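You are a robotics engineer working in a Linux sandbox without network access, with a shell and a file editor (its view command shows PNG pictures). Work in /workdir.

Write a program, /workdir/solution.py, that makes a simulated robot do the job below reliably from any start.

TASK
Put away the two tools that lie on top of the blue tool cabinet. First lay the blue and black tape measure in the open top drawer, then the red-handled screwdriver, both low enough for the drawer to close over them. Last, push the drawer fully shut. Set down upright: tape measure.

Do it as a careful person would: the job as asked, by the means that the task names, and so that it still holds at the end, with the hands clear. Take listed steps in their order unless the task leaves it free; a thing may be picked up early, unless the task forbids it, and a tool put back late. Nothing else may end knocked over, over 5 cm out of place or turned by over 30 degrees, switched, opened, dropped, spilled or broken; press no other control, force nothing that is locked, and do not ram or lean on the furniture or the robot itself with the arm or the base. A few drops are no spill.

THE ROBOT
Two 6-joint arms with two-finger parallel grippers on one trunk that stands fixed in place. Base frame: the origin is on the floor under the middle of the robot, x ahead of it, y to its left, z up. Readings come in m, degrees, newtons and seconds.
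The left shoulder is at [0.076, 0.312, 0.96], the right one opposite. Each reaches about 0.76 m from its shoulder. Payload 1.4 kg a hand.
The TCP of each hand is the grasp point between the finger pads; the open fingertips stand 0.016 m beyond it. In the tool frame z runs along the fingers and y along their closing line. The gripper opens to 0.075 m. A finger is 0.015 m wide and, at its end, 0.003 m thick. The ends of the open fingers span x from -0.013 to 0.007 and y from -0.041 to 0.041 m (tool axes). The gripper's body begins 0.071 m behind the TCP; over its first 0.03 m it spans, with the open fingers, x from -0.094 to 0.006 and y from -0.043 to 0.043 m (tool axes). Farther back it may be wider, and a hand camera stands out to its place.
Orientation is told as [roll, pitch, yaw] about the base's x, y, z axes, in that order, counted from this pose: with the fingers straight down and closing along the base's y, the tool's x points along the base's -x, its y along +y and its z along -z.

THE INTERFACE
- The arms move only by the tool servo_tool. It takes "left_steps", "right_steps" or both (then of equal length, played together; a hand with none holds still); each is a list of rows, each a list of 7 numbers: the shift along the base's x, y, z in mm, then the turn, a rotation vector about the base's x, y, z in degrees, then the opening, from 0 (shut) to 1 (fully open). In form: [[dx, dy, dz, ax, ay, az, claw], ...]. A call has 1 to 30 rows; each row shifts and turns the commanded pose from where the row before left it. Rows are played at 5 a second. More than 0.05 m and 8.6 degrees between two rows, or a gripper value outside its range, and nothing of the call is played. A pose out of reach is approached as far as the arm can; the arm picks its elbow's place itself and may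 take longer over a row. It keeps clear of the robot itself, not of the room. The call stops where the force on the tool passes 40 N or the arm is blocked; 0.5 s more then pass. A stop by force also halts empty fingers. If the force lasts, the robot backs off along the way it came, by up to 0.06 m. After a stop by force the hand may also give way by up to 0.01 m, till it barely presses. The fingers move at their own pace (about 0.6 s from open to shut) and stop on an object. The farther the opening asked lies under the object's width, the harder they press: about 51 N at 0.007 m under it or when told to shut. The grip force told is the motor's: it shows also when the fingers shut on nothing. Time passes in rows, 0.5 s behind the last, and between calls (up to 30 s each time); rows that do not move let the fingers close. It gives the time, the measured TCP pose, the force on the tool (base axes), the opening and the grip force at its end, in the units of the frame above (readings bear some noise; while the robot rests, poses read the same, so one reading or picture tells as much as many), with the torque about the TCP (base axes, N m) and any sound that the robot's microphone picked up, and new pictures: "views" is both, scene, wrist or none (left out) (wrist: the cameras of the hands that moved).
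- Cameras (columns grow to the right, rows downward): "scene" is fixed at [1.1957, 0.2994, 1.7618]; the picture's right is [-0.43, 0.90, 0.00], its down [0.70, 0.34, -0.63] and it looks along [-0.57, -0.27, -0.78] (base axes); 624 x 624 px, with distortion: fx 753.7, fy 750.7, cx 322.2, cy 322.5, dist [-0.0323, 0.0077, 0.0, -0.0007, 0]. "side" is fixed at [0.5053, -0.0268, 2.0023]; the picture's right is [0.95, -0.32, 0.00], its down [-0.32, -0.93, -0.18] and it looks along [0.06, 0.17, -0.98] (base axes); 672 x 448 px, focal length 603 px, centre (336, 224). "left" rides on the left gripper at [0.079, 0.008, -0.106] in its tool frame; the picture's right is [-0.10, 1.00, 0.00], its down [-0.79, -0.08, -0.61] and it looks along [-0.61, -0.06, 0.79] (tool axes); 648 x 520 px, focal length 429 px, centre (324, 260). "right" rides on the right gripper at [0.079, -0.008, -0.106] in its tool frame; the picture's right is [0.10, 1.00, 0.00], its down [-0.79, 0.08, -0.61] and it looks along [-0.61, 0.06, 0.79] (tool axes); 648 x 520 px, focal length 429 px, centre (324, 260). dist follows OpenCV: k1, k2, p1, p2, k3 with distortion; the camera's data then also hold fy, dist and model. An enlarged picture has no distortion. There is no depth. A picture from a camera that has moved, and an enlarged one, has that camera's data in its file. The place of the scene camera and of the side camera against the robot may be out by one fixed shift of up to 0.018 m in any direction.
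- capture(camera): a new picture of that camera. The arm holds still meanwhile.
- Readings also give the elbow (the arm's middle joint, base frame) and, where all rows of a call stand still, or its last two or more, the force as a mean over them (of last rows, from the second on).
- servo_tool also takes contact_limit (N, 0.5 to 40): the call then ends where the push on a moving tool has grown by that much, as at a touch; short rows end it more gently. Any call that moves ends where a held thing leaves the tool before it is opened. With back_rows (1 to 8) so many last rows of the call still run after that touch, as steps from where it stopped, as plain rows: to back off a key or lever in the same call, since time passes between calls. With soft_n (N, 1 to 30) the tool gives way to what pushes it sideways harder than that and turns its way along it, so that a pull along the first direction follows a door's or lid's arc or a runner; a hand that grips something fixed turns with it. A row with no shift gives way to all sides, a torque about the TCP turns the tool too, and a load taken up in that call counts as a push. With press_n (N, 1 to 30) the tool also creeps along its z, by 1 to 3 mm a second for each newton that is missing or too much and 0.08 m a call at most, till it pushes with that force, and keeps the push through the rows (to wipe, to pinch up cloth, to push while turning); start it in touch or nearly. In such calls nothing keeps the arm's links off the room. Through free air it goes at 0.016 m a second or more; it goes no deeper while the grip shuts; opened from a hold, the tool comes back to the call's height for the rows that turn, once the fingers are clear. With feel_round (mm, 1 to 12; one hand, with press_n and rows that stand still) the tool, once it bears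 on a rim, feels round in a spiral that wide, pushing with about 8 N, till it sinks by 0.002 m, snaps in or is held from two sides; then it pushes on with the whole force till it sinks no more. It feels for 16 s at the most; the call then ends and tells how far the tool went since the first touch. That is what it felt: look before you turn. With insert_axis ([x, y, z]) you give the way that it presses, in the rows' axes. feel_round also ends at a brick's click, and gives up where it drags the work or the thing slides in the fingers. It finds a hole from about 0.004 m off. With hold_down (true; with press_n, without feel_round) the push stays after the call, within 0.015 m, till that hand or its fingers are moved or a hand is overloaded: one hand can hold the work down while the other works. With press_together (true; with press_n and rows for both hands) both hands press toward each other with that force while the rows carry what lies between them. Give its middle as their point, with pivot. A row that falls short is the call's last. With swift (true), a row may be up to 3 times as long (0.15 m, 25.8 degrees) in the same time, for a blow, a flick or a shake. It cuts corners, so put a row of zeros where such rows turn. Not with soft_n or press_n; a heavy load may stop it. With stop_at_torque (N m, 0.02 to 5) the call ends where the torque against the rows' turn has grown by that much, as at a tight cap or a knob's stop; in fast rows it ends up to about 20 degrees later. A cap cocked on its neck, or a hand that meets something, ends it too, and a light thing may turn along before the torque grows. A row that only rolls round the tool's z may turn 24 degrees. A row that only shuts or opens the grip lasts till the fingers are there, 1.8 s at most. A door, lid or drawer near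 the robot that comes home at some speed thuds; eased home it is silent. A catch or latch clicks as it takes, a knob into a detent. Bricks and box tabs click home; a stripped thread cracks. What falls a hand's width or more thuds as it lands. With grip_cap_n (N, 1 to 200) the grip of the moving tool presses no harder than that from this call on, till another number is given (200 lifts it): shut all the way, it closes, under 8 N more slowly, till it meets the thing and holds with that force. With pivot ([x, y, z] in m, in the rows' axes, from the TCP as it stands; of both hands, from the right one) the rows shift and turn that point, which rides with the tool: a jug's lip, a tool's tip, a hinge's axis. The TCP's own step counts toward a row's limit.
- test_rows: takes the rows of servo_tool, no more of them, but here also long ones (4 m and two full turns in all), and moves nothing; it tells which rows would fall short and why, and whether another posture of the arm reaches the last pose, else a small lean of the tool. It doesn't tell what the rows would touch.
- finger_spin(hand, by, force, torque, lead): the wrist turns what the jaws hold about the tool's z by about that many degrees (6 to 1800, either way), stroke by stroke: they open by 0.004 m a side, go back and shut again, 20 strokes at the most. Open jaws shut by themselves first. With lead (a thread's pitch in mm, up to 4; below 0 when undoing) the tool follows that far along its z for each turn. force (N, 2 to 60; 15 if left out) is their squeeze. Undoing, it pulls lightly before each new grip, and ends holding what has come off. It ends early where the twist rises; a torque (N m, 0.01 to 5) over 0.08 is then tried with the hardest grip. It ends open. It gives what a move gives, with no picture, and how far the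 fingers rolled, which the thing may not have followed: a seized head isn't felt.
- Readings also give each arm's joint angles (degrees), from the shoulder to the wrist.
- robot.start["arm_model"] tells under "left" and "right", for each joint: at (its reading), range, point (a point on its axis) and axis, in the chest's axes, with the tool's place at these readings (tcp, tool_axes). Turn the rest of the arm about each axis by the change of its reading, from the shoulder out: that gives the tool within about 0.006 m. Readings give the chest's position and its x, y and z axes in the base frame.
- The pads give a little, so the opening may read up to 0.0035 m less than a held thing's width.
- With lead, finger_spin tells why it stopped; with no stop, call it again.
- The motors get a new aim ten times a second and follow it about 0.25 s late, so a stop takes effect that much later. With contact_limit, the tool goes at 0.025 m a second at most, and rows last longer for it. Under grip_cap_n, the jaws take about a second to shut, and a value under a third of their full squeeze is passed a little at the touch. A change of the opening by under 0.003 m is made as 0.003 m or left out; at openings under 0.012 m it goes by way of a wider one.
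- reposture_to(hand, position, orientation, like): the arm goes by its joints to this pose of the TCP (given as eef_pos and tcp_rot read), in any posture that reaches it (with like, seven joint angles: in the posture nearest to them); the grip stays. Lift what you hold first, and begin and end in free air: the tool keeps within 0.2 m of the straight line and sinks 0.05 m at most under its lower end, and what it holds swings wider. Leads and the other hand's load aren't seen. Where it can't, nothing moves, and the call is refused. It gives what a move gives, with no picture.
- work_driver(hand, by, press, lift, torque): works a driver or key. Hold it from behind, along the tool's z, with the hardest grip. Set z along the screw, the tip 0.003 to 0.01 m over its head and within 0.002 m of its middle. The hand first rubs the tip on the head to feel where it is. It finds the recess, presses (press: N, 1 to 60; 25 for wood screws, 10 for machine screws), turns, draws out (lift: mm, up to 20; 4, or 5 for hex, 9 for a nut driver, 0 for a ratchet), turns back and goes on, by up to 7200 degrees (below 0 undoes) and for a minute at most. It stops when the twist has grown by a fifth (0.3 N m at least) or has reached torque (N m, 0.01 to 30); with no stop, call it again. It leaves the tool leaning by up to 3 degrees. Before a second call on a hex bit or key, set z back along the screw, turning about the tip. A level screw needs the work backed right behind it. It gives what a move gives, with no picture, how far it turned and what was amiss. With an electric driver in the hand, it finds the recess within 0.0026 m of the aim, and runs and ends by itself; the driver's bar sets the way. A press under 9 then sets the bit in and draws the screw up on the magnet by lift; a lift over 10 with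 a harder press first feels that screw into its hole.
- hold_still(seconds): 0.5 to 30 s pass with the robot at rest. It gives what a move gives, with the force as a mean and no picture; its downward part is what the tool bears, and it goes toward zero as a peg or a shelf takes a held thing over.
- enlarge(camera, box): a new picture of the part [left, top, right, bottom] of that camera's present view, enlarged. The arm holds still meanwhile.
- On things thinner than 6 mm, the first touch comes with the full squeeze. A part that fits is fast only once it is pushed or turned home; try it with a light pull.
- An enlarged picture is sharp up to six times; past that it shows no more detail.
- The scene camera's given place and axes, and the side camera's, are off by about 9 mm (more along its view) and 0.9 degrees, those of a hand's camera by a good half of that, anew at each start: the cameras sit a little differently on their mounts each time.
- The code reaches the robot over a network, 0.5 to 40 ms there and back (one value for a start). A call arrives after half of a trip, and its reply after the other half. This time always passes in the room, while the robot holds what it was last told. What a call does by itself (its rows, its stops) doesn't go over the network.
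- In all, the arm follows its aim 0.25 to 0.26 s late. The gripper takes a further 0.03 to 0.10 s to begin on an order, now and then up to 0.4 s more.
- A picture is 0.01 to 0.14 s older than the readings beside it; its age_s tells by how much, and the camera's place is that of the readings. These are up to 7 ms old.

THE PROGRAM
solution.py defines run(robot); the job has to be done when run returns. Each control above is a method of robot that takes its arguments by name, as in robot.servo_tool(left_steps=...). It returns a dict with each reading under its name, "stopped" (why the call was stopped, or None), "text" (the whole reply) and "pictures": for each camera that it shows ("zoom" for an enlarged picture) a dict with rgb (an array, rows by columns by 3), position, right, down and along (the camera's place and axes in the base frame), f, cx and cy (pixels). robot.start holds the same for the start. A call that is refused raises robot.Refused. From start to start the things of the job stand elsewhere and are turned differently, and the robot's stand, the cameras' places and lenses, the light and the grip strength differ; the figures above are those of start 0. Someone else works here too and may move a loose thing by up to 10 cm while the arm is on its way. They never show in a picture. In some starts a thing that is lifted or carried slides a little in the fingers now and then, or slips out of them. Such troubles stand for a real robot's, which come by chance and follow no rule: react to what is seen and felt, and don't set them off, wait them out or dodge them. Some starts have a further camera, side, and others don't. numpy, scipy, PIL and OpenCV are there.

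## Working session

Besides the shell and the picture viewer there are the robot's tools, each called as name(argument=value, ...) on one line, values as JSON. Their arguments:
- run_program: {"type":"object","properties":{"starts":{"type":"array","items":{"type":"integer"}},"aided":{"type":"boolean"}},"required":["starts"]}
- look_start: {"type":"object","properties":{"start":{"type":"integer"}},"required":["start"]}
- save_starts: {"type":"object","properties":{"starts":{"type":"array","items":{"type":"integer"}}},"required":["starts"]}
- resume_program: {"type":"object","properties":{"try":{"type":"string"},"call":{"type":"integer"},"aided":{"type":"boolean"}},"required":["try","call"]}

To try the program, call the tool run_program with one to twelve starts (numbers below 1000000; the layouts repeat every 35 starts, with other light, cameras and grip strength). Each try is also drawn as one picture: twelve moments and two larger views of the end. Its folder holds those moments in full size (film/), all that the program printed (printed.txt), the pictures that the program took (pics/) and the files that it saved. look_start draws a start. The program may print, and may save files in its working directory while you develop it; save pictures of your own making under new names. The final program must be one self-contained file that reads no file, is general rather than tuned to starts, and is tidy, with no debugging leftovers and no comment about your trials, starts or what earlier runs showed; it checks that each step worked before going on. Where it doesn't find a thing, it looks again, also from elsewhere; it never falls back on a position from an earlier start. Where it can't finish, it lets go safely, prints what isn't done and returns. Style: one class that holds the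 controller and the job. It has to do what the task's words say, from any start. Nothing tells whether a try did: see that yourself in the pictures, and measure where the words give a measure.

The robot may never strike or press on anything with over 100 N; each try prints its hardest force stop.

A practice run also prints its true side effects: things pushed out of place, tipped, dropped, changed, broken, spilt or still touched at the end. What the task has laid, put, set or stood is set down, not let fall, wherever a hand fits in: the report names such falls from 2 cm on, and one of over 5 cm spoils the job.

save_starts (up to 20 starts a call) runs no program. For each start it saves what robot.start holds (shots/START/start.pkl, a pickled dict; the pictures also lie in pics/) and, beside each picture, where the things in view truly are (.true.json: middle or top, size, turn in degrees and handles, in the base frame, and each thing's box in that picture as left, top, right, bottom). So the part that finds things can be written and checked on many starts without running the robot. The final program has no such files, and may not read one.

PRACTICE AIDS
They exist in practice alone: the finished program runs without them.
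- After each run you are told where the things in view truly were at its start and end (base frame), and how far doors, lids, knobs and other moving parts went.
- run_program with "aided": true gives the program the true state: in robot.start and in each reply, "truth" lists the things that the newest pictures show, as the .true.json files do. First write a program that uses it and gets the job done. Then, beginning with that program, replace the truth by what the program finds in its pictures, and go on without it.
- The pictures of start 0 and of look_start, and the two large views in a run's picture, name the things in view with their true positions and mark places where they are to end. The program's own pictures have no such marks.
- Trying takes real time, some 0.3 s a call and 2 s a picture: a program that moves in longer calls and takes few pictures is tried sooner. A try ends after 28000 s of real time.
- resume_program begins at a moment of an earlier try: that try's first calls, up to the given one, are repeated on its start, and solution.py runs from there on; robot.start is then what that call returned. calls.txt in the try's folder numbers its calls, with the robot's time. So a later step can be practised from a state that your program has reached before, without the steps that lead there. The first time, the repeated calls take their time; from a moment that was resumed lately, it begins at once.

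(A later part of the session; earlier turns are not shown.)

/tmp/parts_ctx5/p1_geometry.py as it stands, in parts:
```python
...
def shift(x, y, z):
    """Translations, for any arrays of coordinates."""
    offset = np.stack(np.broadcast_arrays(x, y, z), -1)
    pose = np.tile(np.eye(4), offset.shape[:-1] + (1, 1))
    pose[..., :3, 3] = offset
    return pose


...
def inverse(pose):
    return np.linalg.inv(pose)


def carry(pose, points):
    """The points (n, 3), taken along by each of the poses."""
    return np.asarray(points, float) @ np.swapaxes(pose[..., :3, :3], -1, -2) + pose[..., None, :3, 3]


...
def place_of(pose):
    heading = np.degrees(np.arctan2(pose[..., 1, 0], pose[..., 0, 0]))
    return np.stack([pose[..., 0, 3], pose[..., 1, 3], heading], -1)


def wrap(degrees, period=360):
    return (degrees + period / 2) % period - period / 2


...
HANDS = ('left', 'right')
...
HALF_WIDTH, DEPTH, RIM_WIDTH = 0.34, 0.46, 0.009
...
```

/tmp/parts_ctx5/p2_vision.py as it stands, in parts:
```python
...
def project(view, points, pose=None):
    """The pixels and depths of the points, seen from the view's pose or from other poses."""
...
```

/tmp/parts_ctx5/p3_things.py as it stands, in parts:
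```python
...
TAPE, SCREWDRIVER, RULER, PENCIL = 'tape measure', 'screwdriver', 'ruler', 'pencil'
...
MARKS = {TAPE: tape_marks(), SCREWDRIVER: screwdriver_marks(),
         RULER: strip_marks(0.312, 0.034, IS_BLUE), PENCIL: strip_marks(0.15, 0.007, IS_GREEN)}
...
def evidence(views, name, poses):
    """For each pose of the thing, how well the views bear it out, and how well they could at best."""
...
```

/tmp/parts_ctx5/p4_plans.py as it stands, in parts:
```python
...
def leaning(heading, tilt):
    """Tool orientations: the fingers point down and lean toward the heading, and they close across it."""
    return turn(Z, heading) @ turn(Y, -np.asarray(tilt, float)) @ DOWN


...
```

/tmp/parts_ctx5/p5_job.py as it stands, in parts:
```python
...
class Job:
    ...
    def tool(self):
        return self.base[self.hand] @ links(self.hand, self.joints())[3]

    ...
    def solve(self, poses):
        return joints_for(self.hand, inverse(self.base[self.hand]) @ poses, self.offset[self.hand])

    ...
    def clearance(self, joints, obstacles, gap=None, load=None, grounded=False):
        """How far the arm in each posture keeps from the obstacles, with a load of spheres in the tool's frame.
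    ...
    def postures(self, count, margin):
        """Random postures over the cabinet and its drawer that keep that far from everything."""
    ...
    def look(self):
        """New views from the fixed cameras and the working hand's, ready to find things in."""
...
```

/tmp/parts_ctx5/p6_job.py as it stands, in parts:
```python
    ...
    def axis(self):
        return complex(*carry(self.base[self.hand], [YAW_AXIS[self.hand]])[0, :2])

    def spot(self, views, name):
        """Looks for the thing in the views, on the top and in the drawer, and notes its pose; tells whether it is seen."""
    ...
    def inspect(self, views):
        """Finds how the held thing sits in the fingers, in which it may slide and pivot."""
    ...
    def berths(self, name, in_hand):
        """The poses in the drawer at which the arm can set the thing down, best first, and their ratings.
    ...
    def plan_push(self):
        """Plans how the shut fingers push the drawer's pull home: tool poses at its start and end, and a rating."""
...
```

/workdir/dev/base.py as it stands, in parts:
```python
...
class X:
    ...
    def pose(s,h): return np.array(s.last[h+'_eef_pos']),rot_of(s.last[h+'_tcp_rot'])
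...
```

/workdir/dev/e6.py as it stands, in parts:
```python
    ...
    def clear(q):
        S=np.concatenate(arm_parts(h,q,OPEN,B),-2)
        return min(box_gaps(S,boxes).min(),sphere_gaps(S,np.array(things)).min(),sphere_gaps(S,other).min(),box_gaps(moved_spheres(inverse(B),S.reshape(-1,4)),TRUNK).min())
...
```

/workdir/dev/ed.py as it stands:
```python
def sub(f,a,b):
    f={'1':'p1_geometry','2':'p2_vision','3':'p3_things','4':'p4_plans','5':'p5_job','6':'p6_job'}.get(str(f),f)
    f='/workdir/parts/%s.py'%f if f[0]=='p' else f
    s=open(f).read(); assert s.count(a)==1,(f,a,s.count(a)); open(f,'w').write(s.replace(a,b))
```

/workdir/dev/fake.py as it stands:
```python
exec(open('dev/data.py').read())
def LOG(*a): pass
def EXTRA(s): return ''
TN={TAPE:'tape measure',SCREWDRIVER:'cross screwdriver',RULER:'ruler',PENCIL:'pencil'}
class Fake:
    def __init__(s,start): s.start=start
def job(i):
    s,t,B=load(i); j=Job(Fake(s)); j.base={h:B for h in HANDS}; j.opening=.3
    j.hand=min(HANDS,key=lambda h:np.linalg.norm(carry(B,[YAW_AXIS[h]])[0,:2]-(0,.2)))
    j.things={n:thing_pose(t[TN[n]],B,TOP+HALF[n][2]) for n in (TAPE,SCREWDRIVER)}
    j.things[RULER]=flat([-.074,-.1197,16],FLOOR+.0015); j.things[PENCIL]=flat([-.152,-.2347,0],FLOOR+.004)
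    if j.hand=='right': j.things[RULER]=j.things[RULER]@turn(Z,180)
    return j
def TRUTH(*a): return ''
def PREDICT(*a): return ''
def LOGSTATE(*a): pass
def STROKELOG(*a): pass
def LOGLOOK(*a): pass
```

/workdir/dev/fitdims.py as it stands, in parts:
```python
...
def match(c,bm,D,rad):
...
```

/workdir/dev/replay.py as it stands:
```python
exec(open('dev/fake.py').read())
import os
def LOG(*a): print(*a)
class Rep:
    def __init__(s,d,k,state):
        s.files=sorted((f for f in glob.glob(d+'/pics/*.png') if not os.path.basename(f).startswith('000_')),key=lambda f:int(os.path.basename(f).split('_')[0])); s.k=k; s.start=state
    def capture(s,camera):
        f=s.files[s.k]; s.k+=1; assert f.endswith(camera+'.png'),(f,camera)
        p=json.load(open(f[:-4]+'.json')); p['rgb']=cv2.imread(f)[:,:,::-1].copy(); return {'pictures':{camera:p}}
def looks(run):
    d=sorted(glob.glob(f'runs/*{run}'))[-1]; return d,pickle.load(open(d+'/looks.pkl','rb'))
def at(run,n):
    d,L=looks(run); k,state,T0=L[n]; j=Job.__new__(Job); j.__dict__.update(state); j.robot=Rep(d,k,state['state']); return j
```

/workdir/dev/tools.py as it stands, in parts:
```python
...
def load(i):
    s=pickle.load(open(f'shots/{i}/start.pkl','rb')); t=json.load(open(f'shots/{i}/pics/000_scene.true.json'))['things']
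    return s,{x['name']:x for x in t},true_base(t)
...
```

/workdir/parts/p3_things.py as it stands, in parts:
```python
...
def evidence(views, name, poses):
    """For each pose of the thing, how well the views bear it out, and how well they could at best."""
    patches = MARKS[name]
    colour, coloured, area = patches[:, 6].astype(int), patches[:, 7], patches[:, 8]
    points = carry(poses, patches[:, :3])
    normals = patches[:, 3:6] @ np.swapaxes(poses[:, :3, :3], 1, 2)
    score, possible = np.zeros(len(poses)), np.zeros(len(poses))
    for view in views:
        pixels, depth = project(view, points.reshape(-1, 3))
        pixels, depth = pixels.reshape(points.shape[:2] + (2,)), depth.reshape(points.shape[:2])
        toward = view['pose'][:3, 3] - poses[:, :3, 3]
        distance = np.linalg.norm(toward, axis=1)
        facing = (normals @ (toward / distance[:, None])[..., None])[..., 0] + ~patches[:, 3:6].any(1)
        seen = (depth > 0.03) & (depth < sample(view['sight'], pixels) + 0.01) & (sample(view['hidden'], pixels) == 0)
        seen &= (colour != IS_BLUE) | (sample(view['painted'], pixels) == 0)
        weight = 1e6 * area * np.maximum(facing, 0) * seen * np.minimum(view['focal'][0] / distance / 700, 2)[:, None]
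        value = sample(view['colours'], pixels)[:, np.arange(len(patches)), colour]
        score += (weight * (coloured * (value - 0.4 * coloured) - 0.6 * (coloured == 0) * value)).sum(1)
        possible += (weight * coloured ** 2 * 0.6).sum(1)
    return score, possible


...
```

View /workdir/runs/021_start3/film.png

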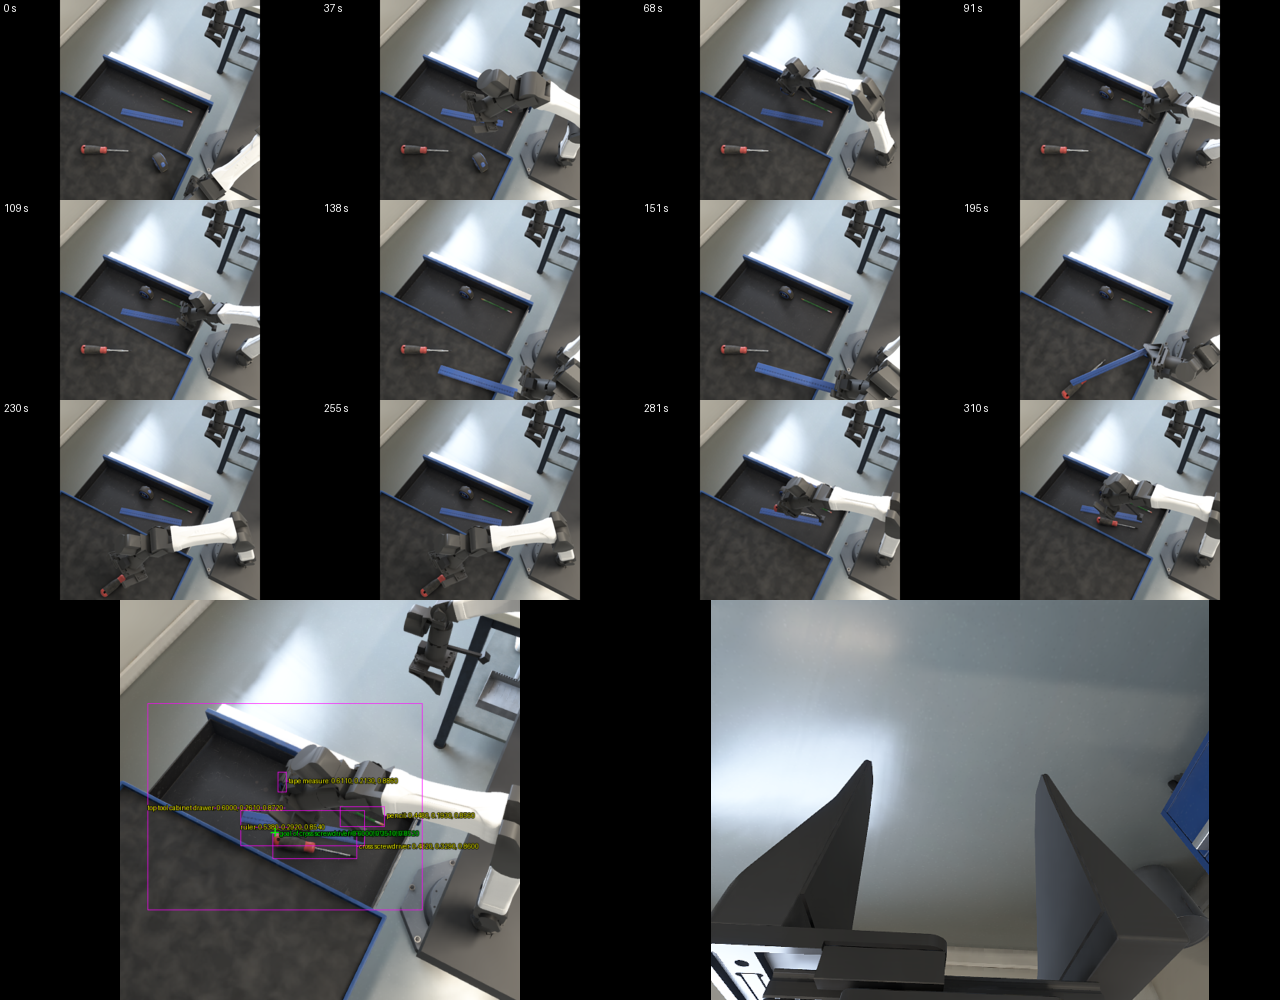

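```bash
cd /workdir && export OMP_NUM_THREADS=1 OPENBLAS_NUM_THREADS=1 && cat > dev/t_berth.py <<'EOF'
exec(open('dev/replay.py').read())
import time
def LOG(*a): pass
for run,n in (('021_start3',29),('020_start15',-3),('021_start7',-2),('021_start5',-2),('020_start1',-2),('019_start2',-2),('020_start8',-2),('021_start6',-2)):
    j=at(run,n); j.held=SCREWDRIVER; j.things.pop(SCREWDRIVER,None); j.leeway=.009
    print(run,'tape',place_of(j.things[TAPE]).round(2),'axis',np.round(j.axis(),2))
    for end in (0,180):
        out=[];t=time.time()
        for tilt in range(-10,76,10):
            ih=inverse(shift(-0.046,0,0)@leaning(end,tilt)); j.in_hand=ih
            p,r=j.berths(SCREWDRIVER,ih); out.append('%d:%d/%.1f'%(tilt,len(p),r.max(initial=-1)))
        print('  ',end,' '.join(out),'%.1fs'%((time.time()-t)/9))
EOF
python3 dev/t_berth.py
```

```text
021_start3 tape [   0.01   -0.21 -178.51] axis (-0.56-0.12j)
   0 -10:14/2.5 0:0/-1.0 10:300/3.6 20:574/3.8 30:541/3.8 40:539/3.8 50:57/3.2 60:0/-1.0 70:0/-1.0 0.1s
   180 -10:4/1.8 0:0/-1.0 10:14/2.3 20:306/3.8 30:500/3.8 40:573/3.8 50:0/-1.0 60:0/-1.0 70:0/-1.0 0.1s
020_start15 tape [  -0.21   -0.07 -177.14] axis (-0.62-0.33j)
   0 -10:0/-1.0 0:0/-1.0 10:1/1.4 20:82/3.5 30:101/3.6 40:159/3.8 50:21/3.1 60:3/1.9 70:0/-1.0 0.1s
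   180 -10:0/-1.0 0:0/-1.0 10:0/-1.0 20:0/-1.0 30:21/3.2 40:77/3.8 50:0/-1.0 60:0/-1.0 70:0/-1.0 0.0s
021_start7 tape [  -0.26   -0.21 -110.09] axis (-0.6+0.12j)
   0 -10:0/-1.0 0:0/-1.0 10:1/2.0 20:97/3.8 30:111/3.8 40:181/3.8 50:21/3.3 60:3/2.6 70:0/-1.0 0.1s
   180 -10:0/-1.0 0:0/-1.0 10:0/-1.0 20:0/-1.0 30:56/3.4 40:171/3.7 50:0/-1.0 60:0/-1.0 70:0/-1.0 0.0s
021_start5 tape [  -0.21   -0.07 -179.12] axis (-0.67-0.18j)
   0 -10:0/-1.0 0:0/-1.0 10:0/-1.0 20:67/3.0 30:77/3.0 40:126/3.8 50:24/2.5 60:4/1.8 70:0/-1.0 0.1s
   180 -10:0/-1.0 0:0/-1.0 10:0/-1.0 20:0/-1.0 30:6/1.8 40:55/3.7 50:0/-1.0 60:0/-1.0 70:0/-1.0 0.0s
020_start1 tape [ 0.07 -0.18 16.57] axis (-0.5-0.1j)
   0 -10:39/2.8 0:248/3.2 10:630/3.8 20:825/3.8 30:711/3.8 40:631/3.8 50:20/2.2 60:0/-1.0 70:0/-1.0 0.1s
   180 -10:17/2.1 0:29/2.1 10:302/3.6 20:619/3.8 30:774/3.8 40:823/3.8 50:0/-1.0 60:0/-1.0 70:0/-1.0 0.1s
019_start2 tape [  0.22  -0.22 162.44] axis (0.54-0.13j)
   0 -10:12/3.1 0:40/2.9 10:282/3.8 20:618/3.8 30:541/3.8 40:307/3.8 50:18/3.0 60:0/-1.0 70:0/-1.0 0.1s
   180 -10:13/2.7 0:6/2.7 10:70/3.3 20:368/3.8 30:614/3.8 40:863/3.8 50:0/-1.0 60:0/-1.0 70:0/-1.0 0.1s
020_start8 tape [  -0.02   -0.18 -168.83] axis (-0.62-0.32j)
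   0 -10:0/-1.0 0:0/-1.0 10:15/2.4 20:176/3.8 30:203/3.8 40:200/3.6 50:47/3.3 60:6/2.6 70:0/-1.0 0.1s
   180 -10:0/-1.0 0:0/-1.0 10:0/-1.0 20:8/3.4 30:71/3.2 40:144/3.7 50:0/-1.0 60:0/-1.0 70:0/-1.0 0.0s
021_start6 tape [ -0.03  -0.19 -11.75] axis (-0.53-0.13j)
   0 -10:92/3.0 0:298/3.5 10:450/3.8 20:510/3.8 30:445/3.8 40:432/3.8 50:44/2.9 60:0/-1.0 70:0/-1.0 0.1s
   180 -10:6/2.0 0:54/2.6 10:221/3.7 20:326/3.8 30:435/3.8 40:478/3.8 50:0/-1.0 60:0/-1.0 70:0/-1.0 0.1s
```

```bash
cd /workdir && export OMP_NUM_THREADS=1 OPENBLAS_NUM_THREADS=1 && python3 dev/show.py 021_start3 2 225 270 | grep -E "looknr|spot sd" | cut -c1-100; cat > dev/t_view.py <<'EOF'
exec(open('dev/replay.py').read())
import sys
def LOG(*a): pass
def draw(j,views,name,pose,out,crop=True):
    ims=[]
    for v in views:
        im=np.clip(v['rgb'],0,255).astype(np.uint8)[:,:,::-1].copy()
        P=MARKS[name]; px,_=project(v,carry(pose,P[:,:3])); c=px.mean(0).astype(int); r=int(max(60,np.abs(px-c).max()+20))
        col=(v['colours'][...,int(P[0,6])]*255).astype(np.uint8); col=np.dstack([col,col,np.maximum(col,v['hidden']*90)])
        row=[]
        for k,a in enumerate((im,col)):
            M=np.array([[160/r,0,160-c[0]*160/r],[0,160/r,160-c[1]*160/r]]); b=cv2.warpAffine(a,M,(320,320))
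            if k:
                for p,m in zip(px,P): cv2.circle(b,tuple((M@np.r_[p,1]).astype(int).tolist()),1,(0,255,0) if m[7] else (255,0,0),-1)
            row.append(b)
        ims.append(np.vstack(row)); print(np.ravel(evidence([v],name,pose[None])).round())
    cv2.imwrite(out,np.hstack(ims))
if __name__=='__main__':
    j=at(sys.argv[1],int(sys.argv[2])); name={'sd':SCREWDRIVER,'tape':TAPE,'ruler':RULER}[sys.argv[3]]
    views=j.look()
    if j.held==name: j.inspect(views); pose=j.tool()@j.in_hand
    else: print(j.spot(views,name)); pose=j.things[name]
    draw(j,views,name,pose,'view/v.png')
EOF
python3 dev/t_view.py 021_start3 24 sd
```

```text
 looknr 22
230 spot sd False 853 0.45 [-0.131 0.192 -109.659 0.96 0 -0] TRUE [-0.133 0.19 0.968] yaw -110 tilt 
 looknr 23
236 spot sd True 1943 0.63 [-0.134 0.193 -110.097 0.96 0 -0] TRUE [-0.133 0.19 0.968] yaw -110 tilt 
 looknr 24
244 spot sd False 901 0.49 [-0.134 0.191 -109.494 0.96 0 -0] TRUE [-0.133 0.19 0.968] yaw -110 tilt 
 looknr 25
249 spot sd True 2526 0.91 [-0.135 0.194 -109.979 0.96 0 -0] TRUE [-0.133 0.19 0.968] yaw -110 tilt 
 looknr 26
255 spot sd False 908 0.49 [-0.135 0.191 -109.941 0.96 0 -0] TRUE [-0.133 0.19 0.968] yaw -110 tilt 
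 looknr 27
260 spot sd True 2362 0.96 [-0.134 0.193 -111.268 0.96 0 -0] TRUE [-0.133 0.19 0.968] yaw -110 tilt 
 looknr 28
266 spot sd True 932 0.5 [-0.134 0.192 -109.51 0.96 0 -0] TRUE [-0.133 0.19 0.968] yaw -110 tilt 157
False
[334. 350.]
[ 78. 119.]
[ 363. 1427.]
```

View /workdir/view/v.png

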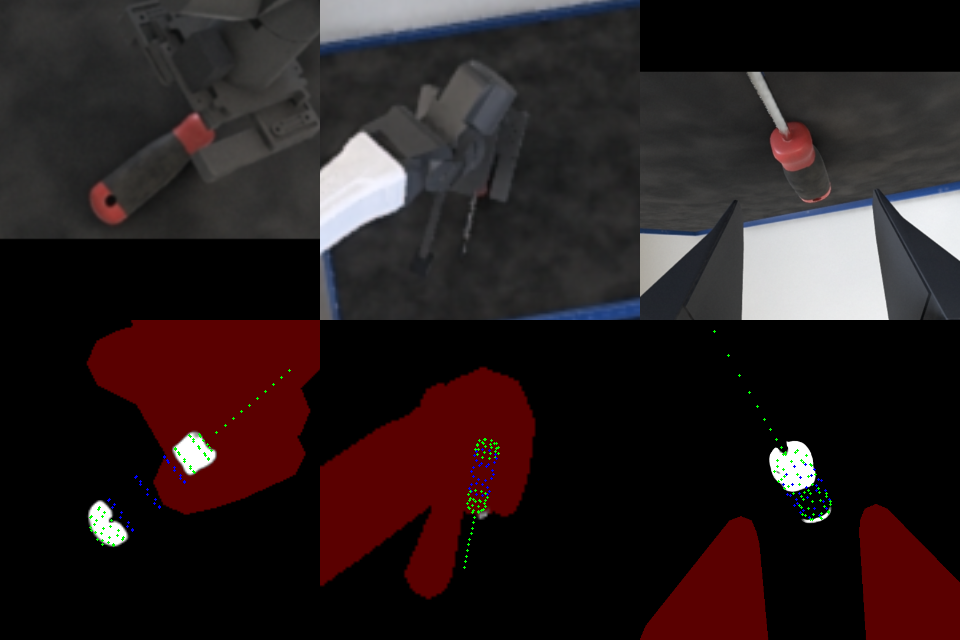

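```bash
cd /workdir && export OMP_NUM_THREADS=1 OPENBLAS_NUM_THREADS=1 && cat > dev/t_regress.py <<'EOF'
exec(open('dev/replay.py').read())
import sys,re,time
# t_regress.py out.pkl step runs... : replays looks, records spot/inspect results against the logged truth
OUT=[]
def LOG(*a):
    if a[0] in('spot','inspect'): OUT.append(a)
def TRUTH(j,name,pose): return pose
def truths(d):
    T={};n=-1
    for l in open(d+'/log.txt'):
        if l.startswith('  looknr'): n=int(l.split()[1]); continue
        m=re.match(r'(spot (\D+) (?:True|False)|inspect) .*TRUE \[(.*?)\] yaw (\S+) tilt (\S+)',l)
        if m: T.setdefault((n,m.group(2) or 'held'),(np.array([float(x) for x in m.group(3).split()]),float(m.group(4)),float(m.group(5))))
    return T
res=[]; step=int(sys.argv[2])
for run in sys.argv[3:]:
    d,L=looks(run); T=truths(d)
    for n in range(len(L)):
        j=at(run,n)
        if n%step and j.held!=SCREWDRIVER: continue
        OUT.clear(); views=j.look()
        if j.held in (RULER,SCREWDRIVER): j.inspect(views)
        for name in (RULER,TAPE,SCREWDRIVER):
            if name!=j.held: j.spot(views,name)
        for a in OUT:
            if a[0]=='spot': key,name,seen,share,pose=a[1],a[1],a[2],a[4],a[-1]
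            else: key,name,seen,share,pose='held','held '+j.held,True,a[2][1],j.tool()@j.in_hand
            if (n,key) in T and pose is not None:
                c,yaw,tilt=T[n,key]; res.append((run,n,name,seen,share,np.linalg.norm((pose[:3,3]-c)[:2])*1000,(pose[2,3]-c[2])*1000,abs(wrap(place_of(pose)[2]-yaw,180))))
pickle.dump(res,open(sys.argv[1],'wb'))
EOF
cat > dev/t_regsum.py <<'EOF'
import pickle,sys,numpy as np
np.set_printoptions(suppress=True,linewidth=200)
res=sum((pickle.load(open(f,'rb')) for f in sys.argv[1:]),[])
for name in sorted({r[2] for r in res}):
    R=[r for r in res if r[2]==name]; a=np.array([r[3:] for r in R],float); s=a[:,0]>0
    print(name,len(R),'seen',s.sum(),'share 5/50%',np.percentile(a[s,1],(5,50)).round(2),'xy 50/95/max',np.percentile(a[s,2],(50,95,100)).round(1),'|z|',np.percentile(abs(a[s,3]),(50,95,100)).round(1),'yaw',np.percentile(a[s,4],(50,95,100)).round(1))
    print('    missed though near:',[(r[0],r[1],r[4]) for r in R if not r[3] and r[5]<8][:8]); print('    wrong:',[(r[0],r[1],r[4],round(r[5]),round(r[7])) for r in R if r[3] and (r[5]>14 or r[7]>15)][:8])
EOF
(time python3 dev/t_regress.py /tmp/a1.pkl 3 021_start3 021_start4 021_start6 021_start18 020_start15 019_start10) 2>&1 | grep real &
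python3 dev/t_regress.py /tmp/a2.pkl 3 021_start5 021_start7 021_start19 020_start1 020_start8 019_start2 019_start0; wait; python3 dev/t_regsum.py /tmp/a1.pkl /tmp/a2.pkl
```

```text
real	0m53.760s
held ruler 40 seen 40 share 5/50% [0.5 0.6] xy 50/95/max [ 4.3  6.6 11.3] |z| [1.9 4.9 6.6] yaw [0.4 1.7 1.8]
    missed though near: []
    wrong: []
held screwdriver 15 seen 15 share 5/50% [0.19 0.49] xy 50/95/max [ 4.1 15.3 22.2] |z| [ 4.2 11.5 21.2] yaw [1.3 5.5 8.9]
    missed though near: []
    wrong: [('021_start18', 10, np.float64(0.18), 22, 4)]
ruler 89 seen 89 share 5/50% [0.59 0.66] xy 50/95/max [3.3 6.  6.7] |z| [0.5 2.1 2.8] yaw [0.4 0.8 1.3]
    missed though near: []
    wrong: []
screwdriver 114 seen 111 share 5/50% [0.6 0.9] xy 50/95/max [2.9 5.7 7.8] |z| [0.5 3.5 7.5] yaw [0.9 3.3 5.6]
    missed though near: [('021_start3', 6, np.float64(0.49)), ('021_start3', 9, np.float64(0.47)), ('021_start3', 24, np.float64(0.49))]
    wrong: []
tape measure 126 seen 126 share 5/50% [0.64 0.78] xy 50/95/max [2.6 5.2 7.2] |z| [0.5 0.5 0.5] yaw [2.5 6.1 9.2]
    missed though near: []
    wrong: []
```

```bash
cd /workdir && export OMP_NUM_THREADS=1 OPENBLAS_NUM_THREADS=1 && python3 - <<'EOF'
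exec(open('dev/ed.py').read())
sub(3,'''    points = carry(poses, patches[:, :3])
    normals = patches[:, 3:6] @ np.swapaxes(poses[:, :3, :3], 1, 2)
    score''','''    points, normals = carry(poses, patches[:, :3]), patches[:, 3:6]
    score''')
sub(3,'''        toward = view['pose'][:3, 3] - poses[:, :3, 3]
        distance = np.linalg.norm(toward, axis=1)
        facing = (normals @ (toward / distance[:, None])[..., None])[..., 0] + ~patches[:, 3:6].any(1)
''','''        toward = (inverse(poses) @ view['pose'])[:, None, :3, 3] - patches[:, :3]
        distance = np.linalg.norm(toward, axis=-1)
        facing = (normals * toward).sum(-1) / distance + ~normals.any(1)
''')
sub(3,'''np.minimum(view['focal'][0] / distance / 700, 2)[:, None]''','''np.minimum(view['focal'][0] / distance / 700, 2)''')
EOF
(time python3 dev/t_regress.py /tmp/b1.pkl 3 021_start3 021_start4 021_start6 021_start18 020_start15 019_start10) 2>&1 | grep real &
python3 dev/t_regress.py /tmp/b2.pkl 3 021_start5 021_start7 021_start19 020_start1 020_start8 019_start2 019_start0; wait; python3 dev/t_regsum.py /tmp/b1.pkl /tmp/b2.pkl; python3 dev/show.py 021_start18 1 | grep -vE "spot (ruler|tape)" | tail -22 | cut -c1-200
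```

```text
real	1m11.419s
held ruler 40 seen 40 share 5/50% [0.5 0.6] xy 50/95/max [4.  6.4 8.6] |z| [1.8 4.4 7.5] yaw [0.4 1.6 3.3]
    missed though near: []
    wrong: []
held screwdriver 15 seen 15 share 5/50% [0.24 0.52] xy 50/95/max [ 4.1 14.4 22.2] |z| [ 4.2 13.3 21.9] yaw [1.1 5.1 7.6]
    missed though near: []
    wrong: [('021_start18', 10, np.float64(0.22), 22, 4)]
ruler 89 seen 89 share 5/50% [0.59 0.67] xy 50/95/max [3.2 5.9 6.7] |z| [0.5 2.1 2.8] yaw [0.4 1.  1.3]
    missed though near: []
    wrong: []
screwdriver 114 seen 111 share 5/50% [0.62 0.91] xy 50/95/max [2.8 6.  8. ] |z| [0.5 3.5 7.5] yaw [0.9 3.2 5.8]
    missed though near: [('021_start3', 6, np.float64(0.49)), ('021_start3', 9, np.float64(0.47)), ('021_start3', 24, np.float64(0.5))]
    wrong: []
tape measure 126 seen 126 share 5/50% [0.64 0.79] xy 50/95/max [2.5 5.  7.3] |z| [0.5 0.5 0.5] yaw [2.4 5.8 7.9]
    missed though near: []
    wrong: []
35 spot sd True 3000 0.92 [-0.026 0.07 9.328 0.96 0 -0] TRUE [-0.024 0.072 0.975] yaw 10 tilt 0 f0.9600 | e [-2 -2 1] yaw -1
35 stow tape False 2.24
51 picked tape TRUE [-0.294 0.133 0.994] yaw -8 tilt 0 f0.9600 | e [3 4 -1] yaw 1
73 touch -0.0002 lag 0.0132 [6.4 0.8]
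78 stow tape True 1.95
78 stow sd False 0.22
93 picked sd TRUE [-0.024 0.072 0.975] yaw 10 tilt 0 f0.9600 | e [-2 0 2] yaw -1
 play 4 tcp [-0.0901 0.0625 1.0113] err [53 16.1 -13.9] F [2.6, -0.4, -1.6] gap 0.0 95s stopped in row 1 (left hand): the held thing left the tool
95 SETBACK the sd has slipped out of the fingers
95 stow sd False 0.5
106 picked sd TRUE [-0.03 0.078 0.976] yaw 10 tilt 43 f0.9500 | e [-5 -2 1] yaw -2
 play 16 tcp [-0.1518 0.0505 1.023] err [60.2 228.9 16.3] F [0.1, -0.1, 1.1] gap 0.0 110s stopped in row 1 (left hand): the held thing left the tool
110 SETBACK the sd has slipped out of the fingers
110 spot sd True 1780 0.68 [-0.091 0.074 -3.366 0.96 0 -0] TRUE [-0.09 0.075 0.968] yaw 0 tilt 157 f0.9360 | e [-1 -1 7] yaw -3
110 stow sd False 1.85
122 picked sd TRUE [-0.089 0.075 0.968] yaw 0 tilt 158 f0.9350 | e [-4 6 8] yaw 5
130 inspect 2137 [-0.11 0.18] [1.3 17.1 0 21 -1.2 1.4] TRUE [-0.039 -0.188 0.998] yaw -5 tilt 158 f0.9660 | e [-21 8 -21] yaw 4
135 inspect 2243 [-0.2 0.48] [1.4 -15.2 0.8 -19.3 -2.4 -5.1] TRUE [-0.166 -0.198 1.027] yaw -2 tilt 161 f0.9940 | e [-6 0 2] yaw 0
148 touch -0.004 lag 0.012 [6.1 -1.1]
154 spot sd True 1881 0.84 [-0.171 -0.19 -0.76 0.852 0 -0] TRUE [-0.167 -0.193 0.86] yaw -1 tilt 173 f0.8320 | e [-4 3 7] yaw 0
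154 stow sd True -inf
176 pushed True -0.0071
```

```bash
cd /workdir && export OMP_NUM_THREADS=1 OPENBLAS_NUM_THREADS=1 && cp /tmp/parts_ctx5/p3_things.py parts/ && python3 dev/t_view.py 021_start18 10 sd; python3 - <<'EOF'
import pickle
for f in ('/tmp/a1.pkl','/tmp/a2.pkl'):
    for r in pickle.load(open(f,'rb')):
        if r[2]=='held screwdriver': print(r[0],r[1],r[4],[round(float(x)) for x in r[5:]])
EOF
```

```text
[751. 763.]
[-116.  210.]
[ -90. 1057.]
021_start3 29 0.2 [12, 7, 9]
021_start4 20 0.73 [3, -5, 1]
021_start4 21 0.54 [4, -2, 1]
021_start6 8 0.66 [2, -5, 1]
021_start18 10 0.18 [22, -21, 4]
021_start18 11 0.48 [7, 2, 0]
020_start15 36 0.39 [4, 0, 2]
019_start10 52 0.47 [2, 1, 1]
021_start5 18 0.56 [3, -2, 0]
021_start7 6 0.49 [3, -4, 1]
021_start19 20 0.44 [7, 2, 4]
020_start1 6 0.35 [2, -6, 1]
020_start8 46 0.68 [4, -4, 0]
019_start2 36 0.88 [3, -7, 0]
019_start0 32 0.58 [5, 7, 3]
```

View /workdir/view/v.png

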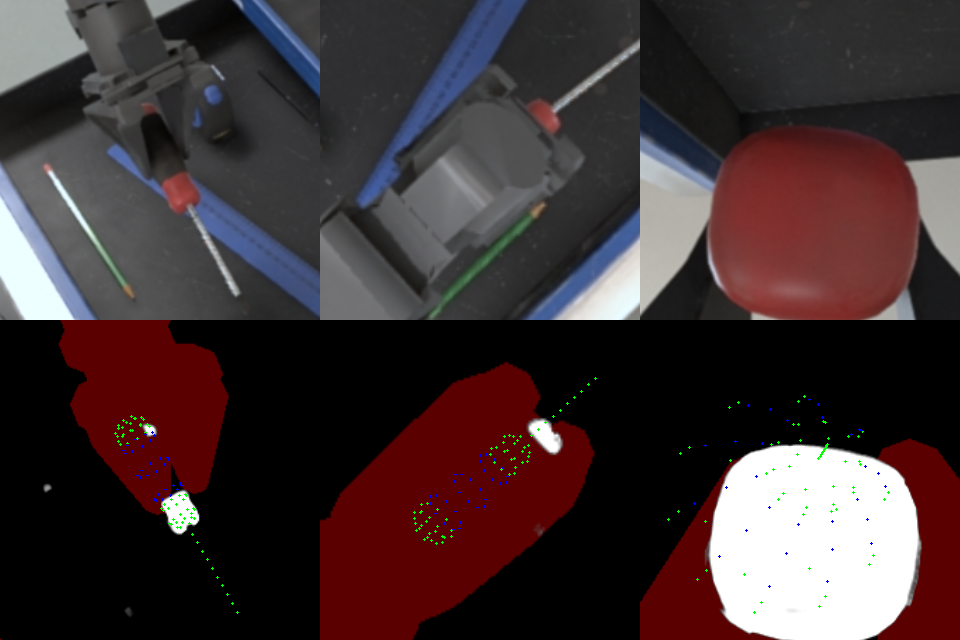

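```bash
cd /workdir && for r in 021_start18 021_start6 021_start4; do echo $r; grep -B6 "SETBACK the .* slipped" runs/$r/log.txt | grep -vE "^spot|looknr|^look" | sed 's/stops so far.*//; s/  */ /g' | cut -c1-190; done; python3 dev/show.py 021_start4 | sed -n 1,16p
```

```text
021_start18
 play 1 tcp [-0.0892 0.0645 0.9798] err [-1.4 2.5 0.1] F [-9.4, 3.3, -2.6] gap 0.0746 90s 
 play 1 tcp [-0.0872 0.0622 0.9806] err [0.5 0.2 0.9] F [-6.5, 2.8, -0.4] gap 0.0746 91s 
 fingers 0 0.0333 50.7 93s 
picked screwdriver TRUE [-0.024 0.072 0.975] yaw 10 tilt 0 foot 0.9600 | err mm [-2. -0. 2.] yaw -1
 play 4 tcp [-0.0906 0.0618 1.0048] err [-2.8 -0.1 -4.9] F [-8.7, 3.9, -3.5] gap 0.0342 94s 
 play 4 tcp [-0.0901 0.0625 1.0113] err [ 53. 16.1 -13.9] F [2.6, -0.4, -1.6] gap 0.0 95s stopped in row 1 (left hand): the held thing left the tool; the commanded pose is now the measured o
SETBACK the screwdriver has slipped out of the fingers
--
 play 1 tcp [-0.0968 0.0672 0.9797] err [ 0.3 0.3 -0. ] F [-11.9, 4.8, -2.8] gap 0.0749 105s 
 fingers 0 0.0323 51.2 106s 
picked screwdriver TRUE [-0.03 0.078 0.976] yaw 10 tilt 43 foot 0.9500 | err mm [-5. -2. 1.] yaw -2
 play 4 tcp [-0.1016 0.0663 1.0025] err [-4.5 -0.6 -7.2] F [0.6, -0.1, -1.1] gap 0.0323 108s 
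 play 4 tcp [-0.1519 0.0524 1.0216] err [ 0.2 0.1 -4.6] F [7.6, -3.2, 2.7] gap 0.0307 109s 
 play 16 tcp [-0.1518 0.0505 1.023 ] err [ 60.2 228.9 16.3] F [0.1, -0.1, 1.1] gap 0.0 110s stopped in row 1 (left hand): the held thing left the tool; the commanded pose is now the measured
SETBACK the screwdriver has slipped out of the fingers
021_start6
 play 1 tcp [-0.1671 0.2119 0.9834] err [-1.2 0.1 2.1] F [-1.4, -1.5, 1.5] gap 0.0746 100s 
 play 1 tcp [-0.1657 0.212 0.9798] err [ 0.2 0.2 -1.5] F [-6.4, -4.3, -2.7] gap 0.0746 101s 
 fingers 0 0.0334 55.3 102s 
picked screwdriver TRUE [-0.144 0.172 0.975] yaw -65 tilt 1 foot 0.9580 | err mm [-6. -4. -1.] yaw -8
 play 4 tcp [-0.1668 0.2115 1.0075] err [-0.9 -0.3 -3.8] F [-8.8, -4.5, -5.4] gap 0.0334 104s 
 play 4 tcp [-0.159 0.1645 1.0368] err [ 1.8 0.7 -1. ] F [0.6, 0.5, -0.5] gap 0.0 106s stopped in row 4 (left hand): the held thing left the tool; the commanded pose is now the measured one
SETBACK the screwdriver has slipped out of the fingers
021_start4
 play 2 tcp [-0.1791 0.0937 1.0595] err [ 0. 1. -1.5] F [5.2, -0.2, 3.2] gap 0.0751 46s 
 play 8 tcp [-0.1534 0.094 0.9922] err [ 0.1 -0.8 1.7] F [-0.2, -0.7, 1.3] gap 0.0751 48s 
 fingers 0 0.0316 53.7 50s 
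picked tape measure TRUE [-0.154 0.093 0.993] yaw -176 tilt 0 foot 0.9600 | err mm [1. 2. 2.] yaw 0
 play 4 tcp [-0.1553 0.0956 1.0129] err [-1.7 0.9 -7.6] F [-1.5, -0.7, -3.9] gap 0.0316 51s 
 play 4 tcp [-0.1778 0.0943 1.0638] err [1.3 0.6 4.3] F [-0.6, 0.2, -0.4] gap 0.0 53s stopped in row 4 (left hand): the held thing left the tool; the commanded pose is now the measured one
SETBACK the tape measure has slipped out of the fingers
runs/021_start4
0 cabinet 546 0.3010000000000002 [(0.98), (0.95)]
35 spot ruler True 5673 0.59 [-0.073 -0.12 15.532 0.852 0 0]  e [1 4 -1] yaw -0
35 spot tape True 830 0.97 [-0.154 0.092 -179.961 0.96 0 0]  e [0 -1 1] yaw -4
35 spot sd True 1093 0.96 [-0.001 0.267 -103.669 0.96 0 0]  e [-1 4 0] yaw -1
35 stow tape False 2.56
50 picked tape TRUE [-0.154 0.093 0.993] yaw -176 tilt 0 f0.9600 | e [1 2 2] yaw 0
 play 4 tcp [-0.1778 0.0943 1.0638] err [1.3 0.6 4.3] F [-0.6, 0.2, -0.4] gap 0.0 53s stopped in row 4 (left hand): the held thing left the tool
53 SETBACK the tape has slipped out of the fingers
53 spot tape True 1276 0.81 [-0.173 0.098 -168.728 0.96 0 -0]  e [-1 2 0] yaw 0
53 stow tape False 2.56
64 picked tape TRUE [-0.172 0.093 0.993] yaw -172 tilt 1 f0.9600 | e [-1 2 2] yaw -1
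85 touch 0.0016 lag 0.0094 [-0.6 0.1]
91 spot tape True 1076 0.83 [-0.193 -0.073 -178.728 0.852 0 0]  e [1 1 -1] yaw 0
91 stow tape True 1.87
91 stow sd False -inf
```

```bash
cd /workdir && for d in runs/01[1-9]* runs/02*; do [ -f $d/log.txt ] || continue; t=$(grep -c "picked tape" $d/log.txt); s=$(grep "SETBACK the .* slipped" $d/log.txt | awk '{print $3}' | tr '\n' ' '); top=$(grep -c toppled $d/log.txt); echo -n "${d#runs/}:t$t:$s:$top | "; done; echo; cat shots/4/pics/*scene*.true.json 2>/dev/null | head -c 900
```

```text
011_start0:t2:tape :0 | 011_start12:t1::0 | 012_start0:t2:tape ruler :0 | 012_start14:t1:ruler :0 | 012_start17:t1:ruler :0 | 012_start3:t1::0 | 013_start14:t0::0 | 014_start0:t0::0 | 014_start14:t0::0 | 014_start16:t0::0 | 014_start3:t0::0 | 014_start4:t0::0 | 015_start17:t0:ruler ruler :0 | 016_start12:t0::0 | 016_start14:t0::0 | 016_start17:t0::0 | 017_start12:t0::0 | 017_start17:t0::0 | 018_start12:t1:ruler ruler :0 | 018_start14:t1::0 | 018_start17:t1::0 | 019_start0:t1:ruler :0 | 019_start10:t2:tape ruler :0 | 019_start12:t1::0 | 019_start16:t1::0 | 019_start2:t1::0 | 019_start8:t1::0 | 020_start1:t1::0 | 020_start11:t1::0 | 020_start13:t1::0 | 020_start15:t1::0 | 020_start8:t1::0 | 020_start9:t1::0 | 021_start18:t1:screwdriver screwdriver :0 | 021_start19:t1::0 | 021_start3:t1::0 | 021_start4:t2:tape :0 | 021_start5:t1::0 | 021_start6:t1:screwdriver :0 | 021_start7:t1::0 | 
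{"time_s": 0.0, "things": [{"name": "tape measure", "centre": [0.496, 0.275, 0.993], "size": [0.072, 0.032, 0.067], "yaw": -176.0, "tilt": 1, "foot_top_z": [0.96, 1.027], "box": [174, 176, 224, 228]}, {"name": "top tool cabinet drawer inside", "top": [0.65, 0.101, 0.852], "size": [0.6, 0.402], "yaw": 0.0}, {"name": "cross screwdriver", "centre": [0.65, 0.445, 0.975], "size": [0.204, 0.034, 0.031], "yaw": -103.0, "tilt": 0, "foot_top_z": [0.96, 0.991], "handles": [[0.663, 0.5, 0.975]], "box": [219, 82, 254, 160]}, {"name": "top tool cabinet drawer", "centre": [0.65, 0.011, 0.872], "handles": [[0.65, -0.152, 0.912]], "moves": "slides", "axis": [0.0, -1.0, 0.0], "now": 0.3, "shut_open": [0.0, 0.375], "box": [131, 169, 591, 496]}, {"name": "pencil", "centre": [0.498, -0.057, 0.856], "size": [0.172, 0.008, 0.008], "yaw": 0.0, "tilt": 0, "foot_top_z": [0.852, 0.86], "box": [256, 375, 360, 432]
```

```bash
cd /workdir && export OMP_NUM_THREADS=1 OPENBLAS_NUM_THREADS=1 && for d in runs/019* runs/02*; do echo -n "${d#runs/} "; grep -B1 "^pushed" $d/log.txt | sed 's/  */ /g; s/.*tcp//; s/gap.*//' | tr '\n' ' '; echo $(grep -c ^adjust $d/log.txt); done
cat > dev/t_push.py <<'EOF'
exec(open('dev/replay.py').read())
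def LOG(*a): pass
for run in ('019_start0','021_start7','021_start4','020_start1','019_start2','021_start6','021_start5','020_start8'):
    j=at(run,-1); own=j.hand
    for h in (own,HANDS[own==HANDS[0]]):
        j.hand=h; j.base[h]=j.base[own]
        if h!=own:
            o=j.postures  # park the first hand
            j.hand=own; q=j.postures(1000,.05); lane=[(np.eye(4), [[(-HALF_WIDTH, -0.6, 0), (HALF_WIDTH, 0.1, 2)]])]
            j.state[f'{own}_joint angles']=np.insert(q[j.clearance(q,lane).argmax()]-j.offset[own],2,0); j.hand=h
        f,l,r=j.plan_push()
        print(run,h,'%.2f'%r,l[:3,3].round(3),'tool z',l[:3,2].round(2),'margins',j.solve(shift(0,np.array([0,.02,.03,.06]),0)@l)[1].round(1))
EOF
python3 dev/t_push.py
```

```text
019_start0  [-0.1786 -0.0514 0.9044] err [ 1.4 -56.3 -1.2] F [2.4, 0.3, -0.1]  pushed True -0.0037 2
019_start10  [-0.1324 -0.104 0.9064] err [ 7.6 -108.9 0.8] F [-1.5, 0.5, -0.2]  pushed True 0.0489 --  [-0.1396 -0.0832 0.9096] err [ 0.4 -88.1 4. ] F [-0.9, 1.4, -0.2]  pushed True 0.0281 --  [-0.1395 -0.0795 0.9099] err [ 0.5 -84.4 4.3] F [0.1, -0.6, -0.1]  pushed True 0.0244 --  [-0.1402 -0.0774 0.9121] err [ -0.2 -82.3 6.5] F [-2.6, 2.2, -1.4]  pushed True 0.0223 --  [-0.1366 -0.0766 0.9125] err [ 3.4 -81.5 6.9] F [2.3, -2.0, 1.0]  pushed True 0.0215 --  [-0.1387 -0.0693 0.9059] err [ 1.3 -74.1 0.3] F [-0.8, 1.2, -0.7]  pushed True 0.0141 --  [-0.1393 -0.0508 0.9112] err [ 0.7 -55.6 5.6] F [-0.6, -0.4, -0.5]  pushed True -0.0044 1
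019_start12  [-0.136 -0.0512 0.9054] err [ 4. -56. -0.2] F [-0.5, -0.3, 0.6]  pushed True -0.004 1
019_start16  [-0.0196 -0.0464 0.898 ] err [ 0.4 -51.6 -7.6] F [-3.3, -0.5, -0.2]  pushed True -0.0084 1
019_start2  [ 0.0576 -0.046 0.9062] err [ -2.4 -51.5 -1.4] F [5.7, 1.8, 0.7]  pushed True -0.0085 1
019_start8 1
020_start1  [-0.0182 -0.0464 0.9049] err [ 1.8 -51.9 -0.7] F [-5.1, -3.2, -1.9]  pushed True -0.0081 1
020_start11  [-0.1371 -0.0547 0.9041] err [ 2.9 -59.8 -3.5] F [3.6, -1.8, 1.4]  pushed True -0.0002 1
020_start13  [-0.0158 -0.0479 0.9059] err [ 4.2 -53.5 -1.7] F [-5.1, -4.2, -1.4]  pushed True -0.0065 1
020_start15  [-0.1365 -0.0537 0.903 ] err [ 3.5 -58.5 -2.6] F [0.0, 0.7, -0.4]  pushed True -0.0015 1
020_start8  [-0.1309 -0.1074 0.9092] err [ 9.1 -112.5 1.7] F [2.6, -0.9, 1.2]  pushed True 0.0525 --  [-0.1411 -0.1009 0.9101] err [ -1.1 -106. 2.5] F [-3.9, 2.9, -1.7]  pushed True 0.046 --  [-0.142 -0.0485 0.9078] err [ -2. -53.6 0.2] F [0.5, -1.1, 0.5]  pushed True -0.0064 1
020_start9  [-0.2128 -0.0423 0.9254] err [ 7.2 -55. 17.8] F [-1.4, 1.1, -0.2]  pushed True -0.005 1
021_start18  [-0.2168 -0.0508 0.9123] err [ 3.2 -52.9 1.9] F [2.3, -2.2, 1.0]  pushed True -0.0071 1
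021_start19  [-0.1765 -0.0453 0.9113] err [ 3.5 -49.4 2.1] F [2.1, -3.2, 1.3]  pushed True -0.0106 1
021_start3 1
021_start4 2
021_start5  [-0.2169 -0.0503 0.9101] err [ 3.1 -54.4 0.9] F [1.6, -1.5, 1.0]  pushed True -0.0056 1
021_start6  [-0.021 -0.0454 0.9015] err [ -1. -50.7 -4.1] F [-9.0, 1.9, -0.3]  pushed True -0.0093 1
021_start7 2
019_start0 left -inf [-0.26  -0.04   0.911] tool z [-0. -0. -1.] margins [19.3 20.9 21.6 23.4]
019_start0 right 3.34 [-0.18  -0.055  0.908] tool z [-0.18  0.74 -0.64] margins [11.7  8.2  5.9 -8.9]
021_start7 left -inf [-0.26  -0.04   0.911] tool z [ 0. -0. -1.] margins [19.5 20.7 21.2 22.5]
021_start7 right 3.35 [-0.14  -0.055  0.906] tool z [ 0.02  0.87 -0.5 ] margins [14.5 11.   8.8 -5.9]
021_start4 left -inf [-0.26  -0.04   0.911] tool z [ 0. -0. -1.] margins [26.7 27.7 28.2 29.2]
021_start4 right 3.35 [-0.18  -0.055  0.906] tool z [-0.27  0.82 -0.5 ] margins [ 10.5   6.4   3.4 -12.2]
020_start1 left 3.17 [-0.02  -0.054  0.906] tool z [ 0.33  0.8  -0.5 ] margins [21.  22.  22.6 24.6]
020_start1 right -inf [-0.26  -0.045  0.911] tool z [ 0. -0. -1.] margins [-339.4 -353.4 -360.5 -383. ]
019_start2 right 3.20 [ 0.06  -0.054  0.908] tool z [-0.25  0.72 -0.64] margins [27.7 28.5 28.8 29.3]
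019_start2 left -inf [-0.26  -0.07   0.911] tool z [ 0.  0. -1.] margins [-639.6 -660.6 -671.3 -704.4]
021_start6 left 3.22 [-0.02  -0.055  0.906] tool z [ 0.29  0.82 -0.5 ] margins [24.  25.1 25.6 27.5]
021_start6 right -inf [-0.26  -0.05   0.911] tool z [ 0.  0. -1.] margins [-237.1 -257.4 -267.8 -299.9]
021_start5 left 3.06 [-0.22  -0.056  0.909] tool z [ 0.14  0.63 -0.77] margins [27.4 27.4 27.3 26.8]
021_start5 right 3.56 [-0.02  -0.056  0.909] tool z [-0.09  0.64 -0.77] margins [ 11.    1.7  -8.7 -29.1]
020_start8 left 3.31 [-0.14  -0.055  0.908] tool z [-0.01  0.77 -0.64] margins [12.7 11.2 10.2  6.3]
020_start8 right 3.45 [-0.1   -0.055  0.906] tool z [ 0.12  0.86 -0.5 ] margins [  4.8 -14.3 -22.  -46.1]
```

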